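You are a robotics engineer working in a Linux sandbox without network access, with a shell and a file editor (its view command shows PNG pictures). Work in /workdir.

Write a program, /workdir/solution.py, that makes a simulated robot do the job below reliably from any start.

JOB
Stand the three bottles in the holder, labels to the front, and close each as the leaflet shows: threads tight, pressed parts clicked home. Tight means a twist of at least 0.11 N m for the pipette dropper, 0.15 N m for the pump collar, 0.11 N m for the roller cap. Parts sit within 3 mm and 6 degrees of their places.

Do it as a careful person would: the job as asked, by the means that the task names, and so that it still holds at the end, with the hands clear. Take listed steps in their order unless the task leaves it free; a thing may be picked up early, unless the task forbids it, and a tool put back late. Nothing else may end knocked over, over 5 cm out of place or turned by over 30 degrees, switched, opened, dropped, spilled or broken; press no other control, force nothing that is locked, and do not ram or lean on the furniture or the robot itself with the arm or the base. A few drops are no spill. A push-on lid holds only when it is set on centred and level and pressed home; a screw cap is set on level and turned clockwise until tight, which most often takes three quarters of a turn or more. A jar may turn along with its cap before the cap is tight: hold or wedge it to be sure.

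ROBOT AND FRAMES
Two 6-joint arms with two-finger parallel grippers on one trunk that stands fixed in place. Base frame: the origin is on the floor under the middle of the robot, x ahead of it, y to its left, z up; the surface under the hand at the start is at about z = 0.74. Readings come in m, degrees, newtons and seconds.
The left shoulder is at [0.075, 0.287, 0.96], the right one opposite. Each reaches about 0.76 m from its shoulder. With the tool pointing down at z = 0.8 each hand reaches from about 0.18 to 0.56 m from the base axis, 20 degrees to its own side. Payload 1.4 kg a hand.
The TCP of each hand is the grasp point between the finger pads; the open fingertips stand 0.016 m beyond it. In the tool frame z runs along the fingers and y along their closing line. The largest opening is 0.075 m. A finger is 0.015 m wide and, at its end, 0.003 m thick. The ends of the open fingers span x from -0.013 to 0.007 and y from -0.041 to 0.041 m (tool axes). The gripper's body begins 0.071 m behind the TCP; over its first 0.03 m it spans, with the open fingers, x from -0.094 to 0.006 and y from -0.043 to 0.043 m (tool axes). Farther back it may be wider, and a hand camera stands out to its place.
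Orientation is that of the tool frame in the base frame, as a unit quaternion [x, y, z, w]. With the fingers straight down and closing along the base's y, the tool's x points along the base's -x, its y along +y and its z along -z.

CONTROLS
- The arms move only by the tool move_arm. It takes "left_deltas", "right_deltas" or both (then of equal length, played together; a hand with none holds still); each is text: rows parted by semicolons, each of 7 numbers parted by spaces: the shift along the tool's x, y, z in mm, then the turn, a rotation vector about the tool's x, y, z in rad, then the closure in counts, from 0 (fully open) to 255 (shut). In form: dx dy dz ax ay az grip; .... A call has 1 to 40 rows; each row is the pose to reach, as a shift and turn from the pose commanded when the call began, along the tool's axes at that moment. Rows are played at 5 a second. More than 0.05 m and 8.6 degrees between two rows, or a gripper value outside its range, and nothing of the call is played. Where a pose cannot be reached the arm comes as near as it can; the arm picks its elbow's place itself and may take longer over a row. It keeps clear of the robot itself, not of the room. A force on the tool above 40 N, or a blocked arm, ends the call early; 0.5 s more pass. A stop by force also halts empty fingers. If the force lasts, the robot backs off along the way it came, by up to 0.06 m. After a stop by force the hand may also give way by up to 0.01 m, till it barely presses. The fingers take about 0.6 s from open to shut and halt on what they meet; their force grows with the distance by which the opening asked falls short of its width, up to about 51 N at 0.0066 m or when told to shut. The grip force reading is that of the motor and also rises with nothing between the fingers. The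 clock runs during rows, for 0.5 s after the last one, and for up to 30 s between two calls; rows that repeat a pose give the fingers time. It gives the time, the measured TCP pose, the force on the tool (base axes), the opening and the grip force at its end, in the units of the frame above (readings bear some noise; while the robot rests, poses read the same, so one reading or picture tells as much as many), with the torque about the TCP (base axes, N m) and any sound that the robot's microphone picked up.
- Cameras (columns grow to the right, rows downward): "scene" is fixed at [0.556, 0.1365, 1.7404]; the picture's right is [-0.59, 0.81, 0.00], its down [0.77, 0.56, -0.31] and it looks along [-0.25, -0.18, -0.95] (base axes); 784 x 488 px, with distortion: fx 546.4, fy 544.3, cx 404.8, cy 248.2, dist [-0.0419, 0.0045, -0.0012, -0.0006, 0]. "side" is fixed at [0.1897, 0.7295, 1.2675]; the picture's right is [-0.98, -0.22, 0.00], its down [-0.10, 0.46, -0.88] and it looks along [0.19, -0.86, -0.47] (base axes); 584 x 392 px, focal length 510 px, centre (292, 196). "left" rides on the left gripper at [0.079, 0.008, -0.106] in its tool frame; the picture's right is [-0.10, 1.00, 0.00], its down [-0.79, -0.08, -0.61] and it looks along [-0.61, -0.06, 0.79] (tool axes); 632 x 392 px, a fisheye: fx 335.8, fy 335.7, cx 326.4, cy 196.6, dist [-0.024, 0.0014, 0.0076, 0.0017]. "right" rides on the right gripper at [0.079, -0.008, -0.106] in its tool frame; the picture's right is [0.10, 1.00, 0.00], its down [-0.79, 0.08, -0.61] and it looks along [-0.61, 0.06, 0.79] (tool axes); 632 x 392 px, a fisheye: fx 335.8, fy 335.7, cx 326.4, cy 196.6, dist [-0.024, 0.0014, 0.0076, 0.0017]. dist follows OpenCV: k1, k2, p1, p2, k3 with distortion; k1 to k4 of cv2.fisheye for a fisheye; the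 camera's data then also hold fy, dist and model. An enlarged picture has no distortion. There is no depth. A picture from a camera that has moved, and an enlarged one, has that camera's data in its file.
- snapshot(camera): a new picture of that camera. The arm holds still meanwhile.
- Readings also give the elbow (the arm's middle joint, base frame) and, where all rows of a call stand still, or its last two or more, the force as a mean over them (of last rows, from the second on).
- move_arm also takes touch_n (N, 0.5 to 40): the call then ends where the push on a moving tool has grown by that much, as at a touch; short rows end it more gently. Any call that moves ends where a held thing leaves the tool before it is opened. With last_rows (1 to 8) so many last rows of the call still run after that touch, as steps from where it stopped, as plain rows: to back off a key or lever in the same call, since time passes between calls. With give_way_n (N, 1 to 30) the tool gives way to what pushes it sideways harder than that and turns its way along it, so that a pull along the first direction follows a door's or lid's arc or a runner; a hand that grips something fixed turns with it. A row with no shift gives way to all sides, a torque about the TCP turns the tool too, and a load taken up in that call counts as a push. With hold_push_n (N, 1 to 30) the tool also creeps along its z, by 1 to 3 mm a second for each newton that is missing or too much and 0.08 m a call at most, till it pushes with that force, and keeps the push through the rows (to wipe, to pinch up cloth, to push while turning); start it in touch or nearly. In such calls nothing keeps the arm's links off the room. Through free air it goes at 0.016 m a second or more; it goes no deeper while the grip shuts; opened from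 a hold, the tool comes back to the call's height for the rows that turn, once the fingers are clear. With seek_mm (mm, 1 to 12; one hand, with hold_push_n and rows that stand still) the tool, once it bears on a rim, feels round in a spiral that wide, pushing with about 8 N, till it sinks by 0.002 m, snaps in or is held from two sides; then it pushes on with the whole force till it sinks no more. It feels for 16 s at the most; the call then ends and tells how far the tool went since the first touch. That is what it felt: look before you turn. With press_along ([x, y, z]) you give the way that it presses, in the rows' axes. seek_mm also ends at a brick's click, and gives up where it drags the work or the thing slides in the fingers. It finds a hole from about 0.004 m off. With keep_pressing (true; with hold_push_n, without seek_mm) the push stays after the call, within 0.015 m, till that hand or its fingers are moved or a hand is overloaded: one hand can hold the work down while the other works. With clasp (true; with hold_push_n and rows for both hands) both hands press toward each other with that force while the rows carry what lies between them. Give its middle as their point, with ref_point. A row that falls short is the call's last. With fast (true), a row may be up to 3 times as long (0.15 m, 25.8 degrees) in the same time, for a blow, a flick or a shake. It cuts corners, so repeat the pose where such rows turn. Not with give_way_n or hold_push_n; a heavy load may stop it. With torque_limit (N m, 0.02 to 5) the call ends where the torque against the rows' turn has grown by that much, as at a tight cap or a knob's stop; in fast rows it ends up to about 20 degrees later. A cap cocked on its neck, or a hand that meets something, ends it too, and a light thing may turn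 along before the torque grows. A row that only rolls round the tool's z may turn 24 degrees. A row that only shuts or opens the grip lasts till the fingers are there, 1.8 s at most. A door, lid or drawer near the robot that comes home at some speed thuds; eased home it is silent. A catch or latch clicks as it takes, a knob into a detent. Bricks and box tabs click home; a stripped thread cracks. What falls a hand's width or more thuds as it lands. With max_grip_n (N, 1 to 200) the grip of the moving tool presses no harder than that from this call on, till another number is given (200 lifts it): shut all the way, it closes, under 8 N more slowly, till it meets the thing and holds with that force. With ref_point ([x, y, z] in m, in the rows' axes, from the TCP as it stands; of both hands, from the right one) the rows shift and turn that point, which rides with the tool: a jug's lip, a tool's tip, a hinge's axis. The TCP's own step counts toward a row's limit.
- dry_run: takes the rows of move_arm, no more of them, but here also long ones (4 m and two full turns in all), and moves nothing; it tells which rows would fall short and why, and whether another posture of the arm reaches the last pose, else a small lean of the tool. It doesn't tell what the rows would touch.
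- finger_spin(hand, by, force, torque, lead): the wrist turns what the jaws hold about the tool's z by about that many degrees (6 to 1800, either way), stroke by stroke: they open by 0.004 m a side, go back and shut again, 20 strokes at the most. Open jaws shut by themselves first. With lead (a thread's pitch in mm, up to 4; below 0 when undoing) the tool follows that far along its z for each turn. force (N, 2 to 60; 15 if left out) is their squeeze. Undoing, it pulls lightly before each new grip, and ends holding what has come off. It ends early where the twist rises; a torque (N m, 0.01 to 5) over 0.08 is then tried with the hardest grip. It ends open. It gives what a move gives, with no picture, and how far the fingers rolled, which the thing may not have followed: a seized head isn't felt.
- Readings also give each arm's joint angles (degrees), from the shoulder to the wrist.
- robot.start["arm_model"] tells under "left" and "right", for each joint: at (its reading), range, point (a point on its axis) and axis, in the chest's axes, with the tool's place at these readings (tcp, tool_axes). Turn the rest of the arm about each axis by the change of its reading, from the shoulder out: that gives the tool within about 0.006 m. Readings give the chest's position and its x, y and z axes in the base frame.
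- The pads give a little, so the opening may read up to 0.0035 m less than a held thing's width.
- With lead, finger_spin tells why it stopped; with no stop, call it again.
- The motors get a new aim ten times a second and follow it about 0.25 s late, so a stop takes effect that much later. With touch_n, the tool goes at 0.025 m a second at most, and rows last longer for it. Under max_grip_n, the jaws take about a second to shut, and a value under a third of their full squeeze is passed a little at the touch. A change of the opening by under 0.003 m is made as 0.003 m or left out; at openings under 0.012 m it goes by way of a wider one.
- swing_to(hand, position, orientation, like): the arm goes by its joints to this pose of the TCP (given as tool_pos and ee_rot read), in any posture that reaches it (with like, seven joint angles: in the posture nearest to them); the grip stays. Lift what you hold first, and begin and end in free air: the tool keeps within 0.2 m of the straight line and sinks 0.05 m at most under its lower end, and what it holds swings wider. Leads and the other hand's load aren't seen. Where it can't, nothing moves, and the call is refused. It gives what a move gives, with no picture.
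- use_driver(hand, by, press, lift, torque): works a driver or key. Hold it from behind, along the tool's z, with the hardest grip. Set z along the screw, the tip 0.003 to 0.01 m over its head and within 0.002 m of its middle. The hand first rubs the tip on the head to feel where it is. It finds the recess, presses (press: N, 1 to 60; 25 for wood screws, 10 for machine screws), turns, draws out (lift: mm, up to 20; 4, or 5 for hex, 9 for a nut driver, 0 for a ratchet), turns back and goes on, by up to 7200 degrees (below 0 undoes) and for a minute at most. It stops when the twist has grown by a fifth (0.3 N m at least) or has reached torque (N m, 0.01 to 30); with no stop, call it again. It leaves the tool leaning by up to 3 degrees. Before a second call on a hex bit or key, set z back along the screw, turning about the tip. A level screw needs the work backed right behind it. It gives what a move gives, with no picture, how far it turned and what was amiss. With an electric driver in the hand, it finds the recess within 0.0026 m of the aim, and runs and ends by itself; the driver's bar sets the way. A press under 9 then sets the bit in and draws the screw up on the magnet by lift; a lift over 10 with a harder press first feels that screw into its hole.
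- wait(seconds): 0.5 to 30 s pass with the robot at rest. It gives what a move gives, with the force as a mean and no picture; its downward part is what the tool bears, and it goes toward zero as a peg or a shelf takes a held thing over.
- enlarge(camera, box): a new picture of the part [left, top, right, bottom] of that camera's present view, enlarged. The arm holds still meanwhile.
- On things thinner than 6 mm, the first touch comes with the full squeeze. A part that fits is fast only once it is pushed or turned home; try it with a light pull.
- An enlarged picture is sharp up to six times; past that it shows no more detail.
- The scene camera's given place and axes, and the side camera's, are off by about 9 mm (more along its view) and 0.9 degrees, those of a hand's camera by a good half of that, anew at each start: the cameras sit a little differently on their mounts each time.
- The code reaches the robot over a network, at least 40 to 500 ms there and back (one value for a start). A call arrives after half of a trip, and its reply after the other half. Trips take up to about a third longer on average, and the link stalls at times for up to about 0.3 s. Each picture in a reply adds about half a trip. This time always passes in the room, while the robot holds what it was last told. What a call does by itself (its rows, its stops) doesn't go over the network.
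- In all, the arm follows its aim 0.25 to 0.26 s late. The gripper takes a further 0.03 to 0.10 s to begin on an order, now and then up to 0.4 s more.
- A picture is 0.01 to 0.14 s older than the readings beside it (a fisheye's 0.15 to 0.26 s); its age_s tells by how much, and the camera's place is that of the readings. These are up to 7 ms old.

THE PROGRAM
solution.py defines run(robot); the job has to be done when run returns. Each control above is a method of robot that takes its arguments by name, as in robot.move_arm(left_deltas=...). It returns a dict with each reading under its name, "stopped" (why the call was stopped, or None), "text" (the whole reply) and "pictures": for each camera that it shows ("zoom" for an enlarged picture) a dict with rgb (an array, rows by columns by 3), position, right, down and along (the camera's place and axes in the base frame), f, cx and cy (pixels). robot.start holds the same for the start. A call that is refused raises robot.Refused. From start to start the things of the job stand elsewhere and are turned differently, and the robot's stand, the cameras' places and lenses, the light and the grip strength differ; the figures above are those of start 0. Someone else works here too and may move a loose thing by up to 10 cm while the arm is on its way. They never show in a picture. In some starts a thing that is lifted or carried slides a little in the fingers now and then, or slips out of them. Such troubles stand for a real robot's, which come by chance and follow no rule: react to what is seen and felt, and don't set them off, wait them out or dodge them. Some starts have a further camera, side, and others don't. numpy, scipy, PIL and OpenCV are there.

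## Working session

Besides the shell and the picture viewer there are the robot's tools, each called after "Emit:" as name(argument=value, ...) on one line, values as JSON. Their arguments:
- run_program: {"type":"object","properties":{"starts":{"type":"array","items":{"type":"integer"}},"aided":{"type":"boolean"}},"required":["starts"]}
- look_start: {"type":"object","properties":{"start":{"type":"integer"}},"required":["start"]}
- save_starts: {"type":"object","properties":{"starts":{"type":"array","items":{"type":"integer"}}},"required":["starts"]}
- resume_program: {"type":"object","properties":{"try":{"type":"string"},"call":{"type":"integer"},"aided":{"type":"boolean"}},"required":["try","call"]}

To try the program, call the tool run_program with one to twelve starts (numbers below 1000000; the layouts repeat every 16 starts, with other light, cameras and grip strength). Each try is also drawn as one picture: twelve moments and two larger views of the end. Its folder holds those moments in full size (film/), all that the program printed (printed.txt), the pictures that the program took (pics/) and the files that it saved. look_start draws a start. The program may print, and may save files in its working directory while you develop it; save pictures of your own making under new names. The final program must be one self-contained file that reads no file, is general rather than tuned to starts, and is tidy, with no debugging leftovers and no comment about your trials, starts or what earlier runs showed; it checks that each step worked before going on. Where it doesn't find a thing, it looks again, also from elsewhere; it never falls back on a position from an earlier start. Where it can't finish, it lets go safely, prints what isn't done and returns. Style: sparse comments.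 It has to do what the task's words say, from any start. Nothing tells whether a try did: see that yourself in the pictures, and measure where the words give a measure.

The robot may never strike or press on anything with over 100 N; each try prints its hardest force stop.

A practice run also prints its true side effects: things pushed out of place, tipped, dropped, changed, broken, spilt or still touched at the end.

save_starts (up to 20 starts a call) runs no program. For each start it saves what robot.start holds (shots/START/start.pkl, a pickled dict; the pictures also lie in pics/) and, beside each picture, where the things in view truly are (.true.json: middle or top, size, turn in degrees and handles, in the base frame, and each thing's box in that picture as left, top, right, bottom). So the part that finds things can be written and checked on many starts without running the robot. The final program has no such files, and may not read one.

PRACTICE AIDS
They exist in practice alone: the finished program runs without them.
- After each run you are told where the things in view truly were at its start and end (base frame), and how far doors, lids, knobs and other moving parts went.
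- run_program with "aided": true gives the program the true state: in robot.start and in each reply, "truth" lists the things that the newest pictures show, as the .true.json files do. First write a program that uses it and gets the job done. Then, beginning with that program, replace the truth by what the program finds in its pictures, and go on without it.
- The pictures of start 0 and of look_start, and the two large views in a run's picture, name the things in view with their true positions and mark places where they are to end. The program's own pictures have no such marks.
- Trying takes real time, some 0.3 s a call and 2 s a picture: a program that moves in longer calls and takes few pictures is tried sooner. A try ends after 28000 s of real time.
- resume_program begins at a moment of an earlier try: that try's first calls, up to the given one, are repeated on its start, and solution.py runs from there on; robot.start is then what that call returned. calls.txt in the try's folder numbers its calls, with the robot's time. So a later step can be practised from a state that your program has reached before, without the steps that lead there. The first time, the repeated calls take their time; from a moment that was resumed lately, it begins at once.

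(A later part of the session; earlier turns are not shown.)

```bash
cd /workdir && ls -la . src exp tools runs && wc -l src/*.py
```

```text
.:
total 276
drwxr-xr-x 10 agent agent   4096 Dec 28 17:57 .
drwxr-xr-x 22 root  root    4096 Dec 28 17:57 ..
drwxr-xr-x  2 agent agent   4096 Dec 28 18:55 exp
drwxr-xr-x  2 agent agent   4096 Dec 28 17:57 pics
drwxr-xr-x 19 agent agent   4096 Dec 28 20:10 runs
drwxr-xr-x 34 agent agent   4096 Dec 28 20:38 shots
-rw-r--r--  1 agent agent 229608 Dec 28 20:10 solution.py
drwxr-xr-x  2 agent agent   4096 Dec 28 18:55 src
drwxr-xr-x  3 agent agent   4096 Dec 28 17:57 start0
drwxr-xr-x  2 agent agent   4096 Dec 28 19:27 tools
drwxr-xr-x  2 agent agent   4096 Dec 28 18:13 v

exp:
total 484
drwxr-xr-x  2 agent agent   4096 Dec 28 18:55 .
drwxr-xr-x 10 agent agent   4096 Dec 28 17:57 ..
-rw-r--r--  1 agent agent  45783 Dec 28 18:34 B1.pkl
-rw-r--r--  1 agent agent  45783 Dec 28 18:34 B13.pkl
-rw-r--r--  1 agent agent  45783 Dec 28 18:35 B6.pkl
-rw-r--r--  1 agent agent 155105 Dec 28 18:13 D6.pkl
-rw-r--r--  1 agent agent 124668 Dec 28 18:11 cal6.pkl
-rw-r--r--  1 agent agent   2258 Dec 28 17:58 common.py
-rw-r--r--  1 agent agent   4705 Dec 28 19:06 dev.py
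-rw-r--r--  1 agent agent   3178 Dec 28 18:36 dims6.py
-rw-r--r--  1 agent agent   2218 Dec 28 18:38 dims6b.py
-rw-r--r--  1 agent agent   1208 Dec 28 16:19 e2.py
-rw-r--r--  1 agent agent   2066 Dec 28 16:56 e3.py
-rw-r--r--  1 agent agent   2113 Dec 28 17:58 e4.py
-rw-r--r--  1 agent agent    904 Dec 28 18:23 e5.py
-rw-r--r--  1 agent agent   2824 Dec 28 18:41 e6.py
-rw-r--r--  1 agent agent    218 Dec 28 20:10 m1.py
-rw-r--r--  1 agent agent   1082 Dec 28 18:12 mount6.pkl
-rw-r--r--  1 agent agent   2292 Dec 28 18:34 off6.py
-rw-r--r--  1 agent agent   1928 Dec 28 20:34 planchk.py

runs:
total 76
drwxr-xr-x 19 agent agent 4096 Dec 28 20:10 .
drwxr-xr-x 10 agent agent 4096 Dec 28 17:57 ..
drwxr-xr-x  2 agent agent 4096 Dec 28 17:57 002_start3
drwxr-xr-x  2 agent agent 4096 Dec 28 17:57 003_start0
drwxr-xr-x  2 agent agent 4096 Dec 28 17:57 004_start1
drwxr-xr-x  2 agent agent 4096 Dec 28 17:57 005_start0
drwxr-xr-x  2 agent agent 4096 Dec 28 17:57 005_start13
drwxr-xr-x  4 agent agent 4096 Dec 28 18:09 006_start1
drwxr-xr-x  4 agent agent 4096 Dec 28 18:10 006_start13
drwxr-xr-x  4 agent agent 4096 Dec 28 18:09 006_start6
drwxr-xr-x  4 agent agent 4096 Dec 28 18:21 007_start17
drwxr-xr-x  4 agent agent 4096 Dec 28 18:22 007_start22
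drwxr-xr-x  4 agent agent 4096 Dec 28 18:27 008_start22
drwxr-xr-x  4 agent agent 4096 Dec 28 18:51 009_start13
drwxr-xr-x  4 agent agent 4096 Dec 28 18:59 010_start13
drwxr-xr-x  4 agent agent 4096 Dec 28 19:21 011_start13
drwxr-xr-x  4 agent agent 4096 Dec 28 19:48 012_start13
drwxr-xr-x  4 agent agent 4096 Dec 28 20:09 013_start13
drwxr-xr-x  4 agent agent 4096 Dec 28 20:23 014_start13

src:
total 84
drwxr-xr-x  2 agent agent  4096 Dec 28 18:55 .
drwxr-xr-x 10 agent agent  4096 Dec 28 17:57 ..
-rw-r--r--  1 agent agent  5331 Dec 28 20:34 a_base.py
-rw-r--r--  1 agent agent  7994 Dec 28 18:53 b_shapes.py
-rw-r--r--  1 agent agent  8834 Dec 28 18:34 c_vision.py
-rw-r--r--  1 agent agent  6074 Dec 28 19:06 d_belief.py
-rw-r--r--  1 agent agent  2605 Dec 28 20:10 e_things.py
-rw-r--r--  1 agent agent  7898 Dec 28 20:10 f_arm.py
-rw-r--r--  1 agent agent  7516 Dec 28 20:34 g_plan.py
-rw-r--r--  1 agent agent  3179 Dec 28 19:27 h_cell.py
-rw-r--r--  1 agent agent 10050 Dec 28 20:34 j_hands.py
-rw-r--r--  1 agent agent  3072 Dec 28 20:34 k_job.py

tools:
total 32
drwxr-xr-x  2 agent agent 4096 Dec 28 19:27 .
drwxr-xr-x 10 agent agent 4096 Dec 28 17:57 ..
-rw-r--r--  1 agent agent  360 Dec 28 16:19 build.py
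-rw-r--r--  1 agent agent  287 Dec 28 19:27 ed.py
-rw-r--r--  1 agent agent 5762 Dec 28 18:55 lib.py
-rw-r--r--  1 agent agent  745 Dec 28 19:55 mk.py
-rw-r--r--  1 agent agent  377 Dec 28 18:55 show.py
  174 src/a_base.py
  181 src/b_shapes.py
  171 src/c_vision.py
  154 src/d_belief.py
   52 src/e_things.py
  157 src/f_arm.py
  143 src/g_plan.py
   70 src/h_cell.py
  223 src/j_hands.py
   71 src/k_job.py
 1396 total
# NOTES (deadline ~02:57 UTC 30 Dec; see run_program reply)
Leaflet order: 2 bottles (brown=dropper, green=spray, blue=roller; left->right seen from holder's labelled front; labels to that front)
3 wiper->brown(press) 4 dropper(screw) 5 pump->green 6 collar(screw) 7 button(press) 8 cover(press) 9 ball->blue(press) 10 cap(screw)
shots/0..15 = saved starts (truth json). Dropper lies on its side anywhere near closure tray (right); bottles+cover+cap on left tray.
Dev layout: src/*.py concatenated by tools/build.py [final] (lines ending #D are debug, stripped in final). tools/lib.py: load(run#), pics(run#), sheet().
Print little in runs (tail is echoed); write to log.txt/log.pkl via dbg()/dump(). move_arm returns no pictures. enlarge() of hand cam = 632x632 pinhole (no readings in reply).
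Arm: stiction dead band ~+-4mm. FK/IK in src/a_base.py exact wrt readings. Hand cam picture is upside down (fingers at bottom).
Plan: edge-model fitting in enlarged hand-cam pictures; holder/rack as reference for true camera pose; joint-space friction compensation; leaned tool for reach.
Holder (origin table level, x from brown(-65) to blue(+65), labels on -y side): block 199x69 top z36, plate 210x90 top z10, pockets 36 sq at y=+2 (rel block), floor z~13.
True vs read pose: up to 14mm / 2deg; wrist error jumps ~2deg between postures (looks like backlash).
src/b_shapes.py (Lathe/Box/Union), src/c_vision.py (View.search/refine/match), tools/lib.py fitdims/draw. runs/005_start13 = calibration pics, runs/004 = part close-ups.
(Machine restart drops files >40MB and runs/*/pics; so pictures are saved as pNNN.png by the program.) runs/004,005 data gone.
Finger (tool frame): tip z=16, front edge x=+6, tip flat x -6..5, back edge 45deg, inner faces diverge 2.3deg toward base, thick 2.5 tip/6.5 at z-11/21 at z-50.
```

```bash
cd /workdir && cat src/a_base.py src/b_shapes.py src/e_things.py
```

```text
"""Stands three show bottles in their holder and closes them as the leaflet shows."""
import cv2
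import numpy as np
from scipy import ndimage
from scipy.linalg import block_diag
from scipy.spatial import cKDTree
from scipy.spatial.transform import Rotation
import pickle, time, os  #D

# Lengths are in millimetres and angles in radians; poses are 4x4 matrices.
DEG = np.pi / 180
UP = np.array([0.0, 0.0, 1.0])
TABLE = 740.0
FINGERS_DOWN = np.diag([-1.0, 1.0, -1.0])

DBG = dict(text=[], pics=[], reads=[], calls=0, npic=0, draw=[])  #D
def dbg(*a):  #D
    np.set_printoptions(precision=2, suppress=True, linewidth=200)  #D
    with open('log.txt', 'a') as f: print('[%d]' % DBG['calls'], *[('%.3f' % x if isinstance(x, (float, np.floating)) else x) for x in a], file=f)  #D
def dump(kind, x):  #D
    with open('log.pkl', 'ab') as f: pickle.dump((kind, DBG['calls'], x), f)  #D


class Failed(Exception):
    pass


# ---------------------------------------------------------------- geometry

def rot(v):
    return cv2.Rodrigues(np.asarray(v, float).reshape(3, 1))[0]


def rotvec(R):
    return Rotation.from_matrix(R[:3, :3]).as_rotvec()


def rot_z(a):
    return rot([0, 0, a])


def pose(p=(0, 0, 0), R=None):
    T = np.eye(4)
    T[:3, 3] = p
    if R is not None:
        T[:3, :3] = R
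    return T


def inv(T):
    return pose(-T[:3, :3].T @ T[:3, 3], T[:3, :3].T)


def apply(T, P):
    return np.asarray(P, float) @ T[:3, :3].T + T[:3, 3]


def shifted(T, d):
    return pose(T[:3, 3] + d, T[:3, :3])


def raised(T, h):
    return shifted(T, h * UP)


def turned(T, v, about):
    R = rot(v)
    return pose(about - R @ about, R) @ T


def between(A, B, s):
    v = rotvec(B[:3, :3] @ A[:3, :3].T)
    return pose(A[:3, 3] + s * (B[:3, 3] - A[:3, 3]), rot(s * v) @ A[:3, :3])


def twist(T):
    return np.r_[T[:3, 3], rotvec(T)]


def from_twist(x):
    return pose(x[:3], rot(x[3:]))


def adjoint(T):
    A = np.zeros((6, 6))
    A[:3, :3] = A[3:, 3:] = T[:3, :3]
    A[:3, 3:] = np.cross(T[:3, 3], T[:3, :3].T).T
    return A


def norm(v):
    return float(np.linalg.norm(v))


def unit(v):
    v = np.asarray(v, float)
    return v / np.maximum(np.linalg.norm(v, axis=-1, keepdims=True), 1e-12)


def wrap(a):
    return (a + np.pi) % (2 * np.pi) - np.pi


def bearing(v):
    return float(np.arctan2(v[1], v[0]))


def tool_pose(p, heading, lean=0.0):
    """Fingers down, the camera looking along heading; lean swings the fingertips that way."""
    return pose(p, rot_z(heading) @ rot([0, -lean, 0]) @ FINGERS_DOWN)


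# ---------------------------------------------------------------- kinematics

class Chain:
    """One arm: base yaw, three pitch joints, wrist yaw and roll, with the same signs for both arms."""

    def __init__(self, model, chest):
        live = [i for i, a in enumerate(model["axis"]) if any(a)]
        self.live = live
        self.zero = np.array([0, 0, 90, 90, 90, 0]) * DEG
        at = np.array(model["at"])[live] * DEG
        self.points = (np.array(model["point"])[live] + chest) * 1000
        self.axes = unit(np.array(model["axis"])[live])
        self.rest = pose((np.array(model["tcp"]) + chest) * 1000, np.array(model["tool_axes"]).T)
        rest, self.points, axes = self.frames(self.zero - at)
        self.rest = pose(rest[:3, 3], FINGERS_DOWN)
        self.sign = np.sign(axes.sum(1))
        self.axes = np.abs(np.round(axes))
        ends = (np.array(model["range"])[live] * DEG - self.zero[:, None]) * self.sign[:, None]
        self.low, self.high = ends.min(1), ends.max(1)
        self.base = self.points[0]

    def joints(self, reading):
        return (np.array(reading)[self.live] * DEG - self.zero) * self.sign

    def frames(self, q):
        T, points, axes = np.eye(4), [], []
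        for p, a, angle in zip(self.points, self.axes, q):
            points.append(apply(T, p))
            axes.append(T[:3, :3] @ a)
            R = rot(a * angle)
            T = T @ pose(p - R @ p, R)
        return T @ self.rest, np.array(points), np.array(axes)

    def fk(self, q):
        return self.frames(q)[0]

    def jacobian(self, q):
        T, points, axes = self.frames(q)
        return np.vstack([np.cross(axes, T[:3, 3] - points).T, axes.T])

    def ik(self, T):
        P = self.points
        wrist0 = np.array([P[5, 0], P[5, 1], P[4, 2]])
        wrist = apply(T @ inv(self.rest), wrist0) - P[0]
        yaw = bearing(wrist)
        R = rot_z(-yaw) @ T[:3, :3] @ FINGERS_DOWN
        pitch, side = np.arctan2(R[0, 2], R[2, 2]), -np.arcsin(np.clip(R[1, 2], -1, 1))
        roll = np.arctan2(R[1, 0], R[1, 1])
        d = rot_z(-yaw) @ wrist + P[0] - rot([0, pitch, 0]) @ (wrist0 - P[3]) - P[1]
        upper, fore = P[2] - P[1], P[3] - P[2]
        a, b = norm(upper), norm(fore)
        c = (d[0] ** 2 + d[2] ** 2 - a * a - b * b) / (2 * a * b)
        if abs(c) > 1:
            return None
        bend = np.arccos(c)
        shoulder = np.arctan2(d[0], d[2]) - np.arctan2(b * np.sin(bend), a + b * c)
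        elbow = bend - np.arctan2(fore[0], fore[2])
        return np.array([yaw, shoulder, elbow, pitch - shoulder - elbow, side, roll])

    def room(self, q):
        """How far the joints are from their ends and the elbow from being stretched."""
        return float(min((q - self.low).min(), (self.high - q).min(), q[2] + 62 * DEG))
# ---------------------------------------------------------------- solids
# A solid gives the points and tangents of the edges that an eye may see, and tells what lies in it.

def line_points(a, b, step, trim=0.0):
    a, b = np.asarray(a, float), np.asarray(b, float)
    length = norm(b - a)
    n = max(1, int(round(length / step)))
    s = trim + (np.arange(n) + 0.5) / n * (length - 2 * trim)
    t = (b - a) / length
    return a + s[:, None] * t, np.tile(t, (n, 1))


def stacked(pieces):
    pieces = list(pieces) or [(np.zeros((0, 3)), np.zeros((0, 3)))]
    return np.vstack([p for p, _ in pieces]), np.vstack([t for _, t in pieces])


def bounds(solid):
    """The middle and the radius of a ball round the solid."""
    hull = solid.hull()
    middle = (hull.min(0) + hull.max(0)) / 2
    return middle, float(np.linalg.norm(hull - middle, axis=1).max())


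class Lathe:
    """A solid of revolution. Its outline is (r, z) pairs, anticlockwise; a third entry marks a smooth corner."""

    def __init__(self, *outline):
        self.rz = np.array([p[:2] for p in outline], float)
        self.smooth = [len(p) > 2 for p in outline]
        d = np.roll(self.rz, -1, 0) - self.rz
        self.normals = unit(np.c_[d[:, 1], -d[:, 0]])
        self.foot = self.rz[:, 1].min() - 1
        cells = np.round((self.rz - [0, self.foot]) * 10).astype(np.int32)
        grid = np.zeros(cells.max(0)[::-1] + 10, np.uint8)
        cv2.fillPoly(grid, [cells], 1)
        self.grid = cv2.erode(grid, np.ones((5, 5), np.uint8)) > 0

    def inside(self, P):
        i = np.clip((P[..., 2] - self.foot) * 10 + 0.5, 0, self.grid.shape[0] - 1).astype(int)
        j = np.clip(np.hypot(P[..., 0], P[..., 1]) * 10 + 0.5, 0, self.grid.shape[1] - 1).astype(int)
        return self.grid[i, j]

    def edges(self, eye, step):
        out, away, toward = [], norm(eye[:2]) + 1e-9, bearing(eye)
        for i, (r, z) in enumerate(self.rz):
            if r > 0:
                n = max(10, int(2 * np.pi * r / step))
                a = toward + (np.arange(n) + 0.5) * 2 * np.pi / n
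                if self.smooth[i]:
                    facing = [nr * (away * np.cos(a - toward) - r) + nz * (eye[2] - z)
                              for nr, nz in (self.normals[i - 1], self.normals[i])]
                    a = a[facing[0] * facing[1] < 0]
                out.append((np.c_[r * np.cos(a), r * np.sin(a), z + 0 * a], np.c_[-np.sin(a), np.cos(a), 0 * a]))
            nr, nz = self.normals[i]
            r2, z2 = self.rz[(i + 1) % len(self.rz)]
            c = (nr * r - nz * (eye[2] - z)) / (nr * away) if nr > 0.1 else 2
            if abs(c) < 1 and np.hypot(r2 - r, z2 - z) > 0.5 * step:
                for a in toward + np.arccos(c) * np.array([-1, 1]):
                    out.append(line_points([r * np.cos(a), r * np.sin(a), z],
                                           [r2 * np.cos(a), r2 * np.sin(a), z2], step))
        return stacked(out)

    def hull(self):
        a = np.arange(12) * np.pi / 6
        return np.vstack([np.c_[r * np.cos(a), r * np.sin(a), z + 0 * a] for r, z in self.rz])

    def skin(self):
        rings = []
        for a, b in zip(self.rz, np.roll(self.rz, -1, 0)):
            for r, z in np.linspace(a, b, int(norm(b - a) / 5) + 1, endpoint=False):
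                t = np.linspace(0, 2 * np.pi, int(1.5 * r) + 1, endpoint=False)
                rings.append(np.c_[r * np.cos(t), r * np.sin(t), z + 0 * t])
        return np.vstack(rings)


class Box:
    """A box; with rounded edges only its outline is seen."""

    def __init__(self, low, high, radius=0.0):
        self.middle = (np.array(low, float) + high) / 2
        self.half = np.array(high, float) - self.middle - radius
        self.radius = radius

    def depth(self, P):
        d = np.abs(P - self.middle) - self.half
        if not self.radius:
            return -d.max(-1)
        return self.radius - np.linalg.norm(np.maximum(d, 0), axis=-1)

    def inside(self, P):
        return self.depth(P) > 0.1

    def edges(self, eye, step):
        out, axes = [], np.eye(3)
        for k in np.flatnonzero(self.half > 0.5):
            i, j = (k + 1) % 3, (k + 2) % 3
            for si, sj in ((1, 1), (1, -1), (-1, 1), (-1, -1)):
                if (si < 0 and not self.half[i]) or (sj < 0 and not self.half[j]):
                    continue
                p = self.middle + si * self.half[i] * axes[i] + sj * self.half[j] * axes[j]
                if self.radius:
                    v = eye - p
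                    turn = np.arccos(min(1.0, self.radius / np.hypot(v[i], v[j])))
                    a = wrap(np.arctan2(sj * v[j], si * v[i]) + np.array([-turn, turn]))
                    a = a[(a >= 0) & (a <= np.pi / 2)]
                    if not len(a):
                        continue
                    p = p + self.radius * (si * np.cos(a[0]) * axes[i] + sj * np.sin(a[0]) * axes[j])
                out.append(line_points(p - self.half[k] * axes[k], p + self.half[k] * axes[k], step, 0.4))
        return stacked(out)

    def hull(self):
        signs = np.array([[x, y, z] for x in (-1, 1) for y in (-1, 1) for z in (-1, 1)])
        return self.middle + signs * (self.half + self.radius)

    def skin(self):
        half = self.half + self.radius
        P = np.stack(np.meshgrid(*(np.linspace(-1, 1, int(h / 4) + 2) for h in half)), -1).reshape(-1, 3)
        return self.middle + P[np.abs(P).max(1) == 1] * half


class Union:
    """Solids, each at a pose of its own if one is given, less some box-shaped hollows."""

    def __init__(self, *members, hollows=()):
        self.members = [m if isinstance(m, tuple) else (m, np.eye(4)) for m in members]
        self.hollows = hollows

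    def inside(self, P):
        hit = np.zeros(P.shape[:-1], bool)
        for solid, T in self.members:
            hit |= solid.inside(apply(inv(T), P))
        for hollow in self.hollows:
            hit &= hollow.depth(P) < -0.1
        return hit

    def edges(self, eye, step):
        out = [hollow.edges(eye, step) for hollow in self.hollows]
        for solid, T in self.members:
            P, t = solid.edges(apply(inv(T), eye), step)
            out.append((apply(T, P), t @ T[:3, :3].T))
        return stacked(out)

    def hull(self):
        return np.vstack([apply(T, solid.hull()) for solid, T in self.members])

    def skin(self):
        return np.vstack([apply(T, solid.skin()) for solid, T in self.members])


class Fingers:
    """Both fingers in the tool's frame, at an opening."""

    # Corners of one finger, with y counted from its tip's inner face.
    OUTER = np.array([[6.12, 3.11, 14.28], [6.12, 7.82, -12.04], [6.12, 24.03, -51.0]])
    BACK = np.array([[-13.46, -0.1, 6.12], [-47.12, 1.96, -30.6]])
    TIP = np.array([[6.12, 0.0, 15.81], [6.12, 2.55, 15.81]])

    def __init__(self, width, margin=0.0):
        self.margin = margin
        self.width = 1.02 * width

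    def inside(self, P):
        x, y, z = P[..., 0], np.abs(P[..., 1]) - self.width / 2, P[..., 2]
        outer = np.interp(z, self.OUTER[::-1, 2], self.OUTER[::-1, 1])
        inner = np.interp(z, self.BACK[::-1, 2], self.BACK[::-1, 1])
        back = np.interp(z, [-55, -30, 16], [-94, -48, -6])
        m = self.margin - 0.3
        finger = (y > inner - min(m, 0.1)) & (y < outer + m) & (x > back - 1.4 * m) & (z < self.TIP[0, 2] + m)
        body = (z < -60 + m) & (x > -94 - m) & (np.abs(P[..., 1]) < np.maximum(43, self.width / 2 + 22) + m)
        return (finger | body) & (x < self.OUTER[0, 0] + m)

    def edges(self, eye, step):
        lines = [self.OUTER[:2], self.OUTER[1:], self.BACK, self.TIP]
        gap = np.array([0, self.width / 2, 0])
        return stacked(line_points((a + gap) * [1, s, 1], (b + gap) * [1, s, 1], step * share, trim)
                       for (a, b), share, trim in zip(lines, (1, 1.5, 2, 0.15), (2, 3, 2, 0.7)) for s in (-1, 1))

    def hull(self):
        return Box([-46, -self.width / 2 - 24, -50], [6, self.width / 2 + 24, 16]).hull()
# ---------------------------------------------------------------- the things

TRAY_FLOOR = TABLE + 4
POCKET_FLOOR, HOLDER_TOP, POCKET_PITCH = 14.0, 36.0, 65.0
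RACK_TOP, PUMP_HOLE = 64.0, 36.0
SHOULDER, NECK_TOP = 62.4, 74.2
THREAD = 3.1 / (2 * np.pi)


def bottle_shape(neck, bore):
    return Union(Box([-17, -17, 0], [17, 17, SHOULDER], 3.2),
                 Lathe((bore, SHOULDER - 1), (neck, SHOULDER - 1), (neck, NECK_TOP), (bore, NECK_TOP)),
                 Box([-13.22, -17.15, 30.4], [13.22, -17.15, 58.2]))


def dome(r, z):
    return [(r * np.cos(a), z + r * np.sin(a), SMOOTH) for a in (0.4, 0.62, 0.85, 1.1, 1.35)] + [(0, z + r)]


SMOOTH = "smooth"
SHAPES = {
    "holder": Union(Box([-99.45, -36.45, 9.95], [99.45, 32.45, HOLDER_TOP]),
                    hollows=[Box([x - 17.95, -17.95, POCKET_FLOOR - 1.1], [x + 17.95, 17.95, HOLDER_TOP])
                             for x in (-POCKET_PITCH, 0, POCKET_PITCH)]),
    "rack": Union(Box([-62, -17.9, 0], [62, 17.9, RACK_TOP])),
    "brown bottle": bottle_shape(9.0, 6.0),
    "green bottle": bottle_shape(10.0, 6.8),
    "blue bottle": bottle_shape(8.0, 6.0),
    "wiper": Lathe((3.66, 0), (4.95, 0), (5.66, 1.0), (5.66, 8.3), (8.5, 8.3), (8.5, 13.25), (5.67, 13.25), (3.66, 11.25)),
    "dropper": Lathe((0, 0), (1.26, 0), (3.05, 10, SMOOTH), (3.05, 67.8), (9.3, 67.8), (9.3, 53.2), (12.7, 53.2),
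                     (12.7, 70.8), (7.4, 70.8), (7.8, 88, SMOOTH), (6.6, 95, SMOOTH), (3.3, 99), (0, 99)),
    "pump": Lathe((0, -58), (1.5, -58), (1.5, -20), (4, -20), (4, 0), (10, 0), (10, 2.6), (6.63, 2.6), (6.63, 12.05),
                  (5.62, 13.05), (2.25, 13.05), (2.25, 20.6), (1.75, 21.1), (0, 21.1)),
    "collar": Lathe((11, 0), (13.1, 0), (13.1, 14.3), (7.17, 14.3), (7.17, 12), (11, 12)),
    "button": Lathe((0, 0), (7.05, 0), (7.05, 12.9), (6.07, 13.9), (0, 13.9)),
    "cover": Lathe((0, 0), (16.6, 0), (16.6, 46.8), (0, 46.8)),
    "ball": Lathe((0, 0), (5.0, 0), (5.72, 1.0), (5.72, 8.28), (7.5, 8.28), (7.5, 16.57), (6.0, 18.07), (4.62, 18.07),
                  *dome(4.72, 17.4)),
    "cap": Lathe((0, 0), (12, 0), (12, 29.55), (10.5, 31.05), (0, 31.05)),
}


class Thing(Frame):
    def __init__(self, belief, name):
        super().__init__(belief, belief.room, np.eye(4), np.zeros((6, 6)))
        self.name, self.solid = name, SHAPES[name]
        self.skin = self.solid.skin()
        self.size = Size(belief, 0.002 if name == "holder" else 0.01)
        self.known = False

    def rides_on(self, frame):
        return self.parent is frame or (isinstance(self.parent, Thing) and self.parent.rides_on(frame))
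```

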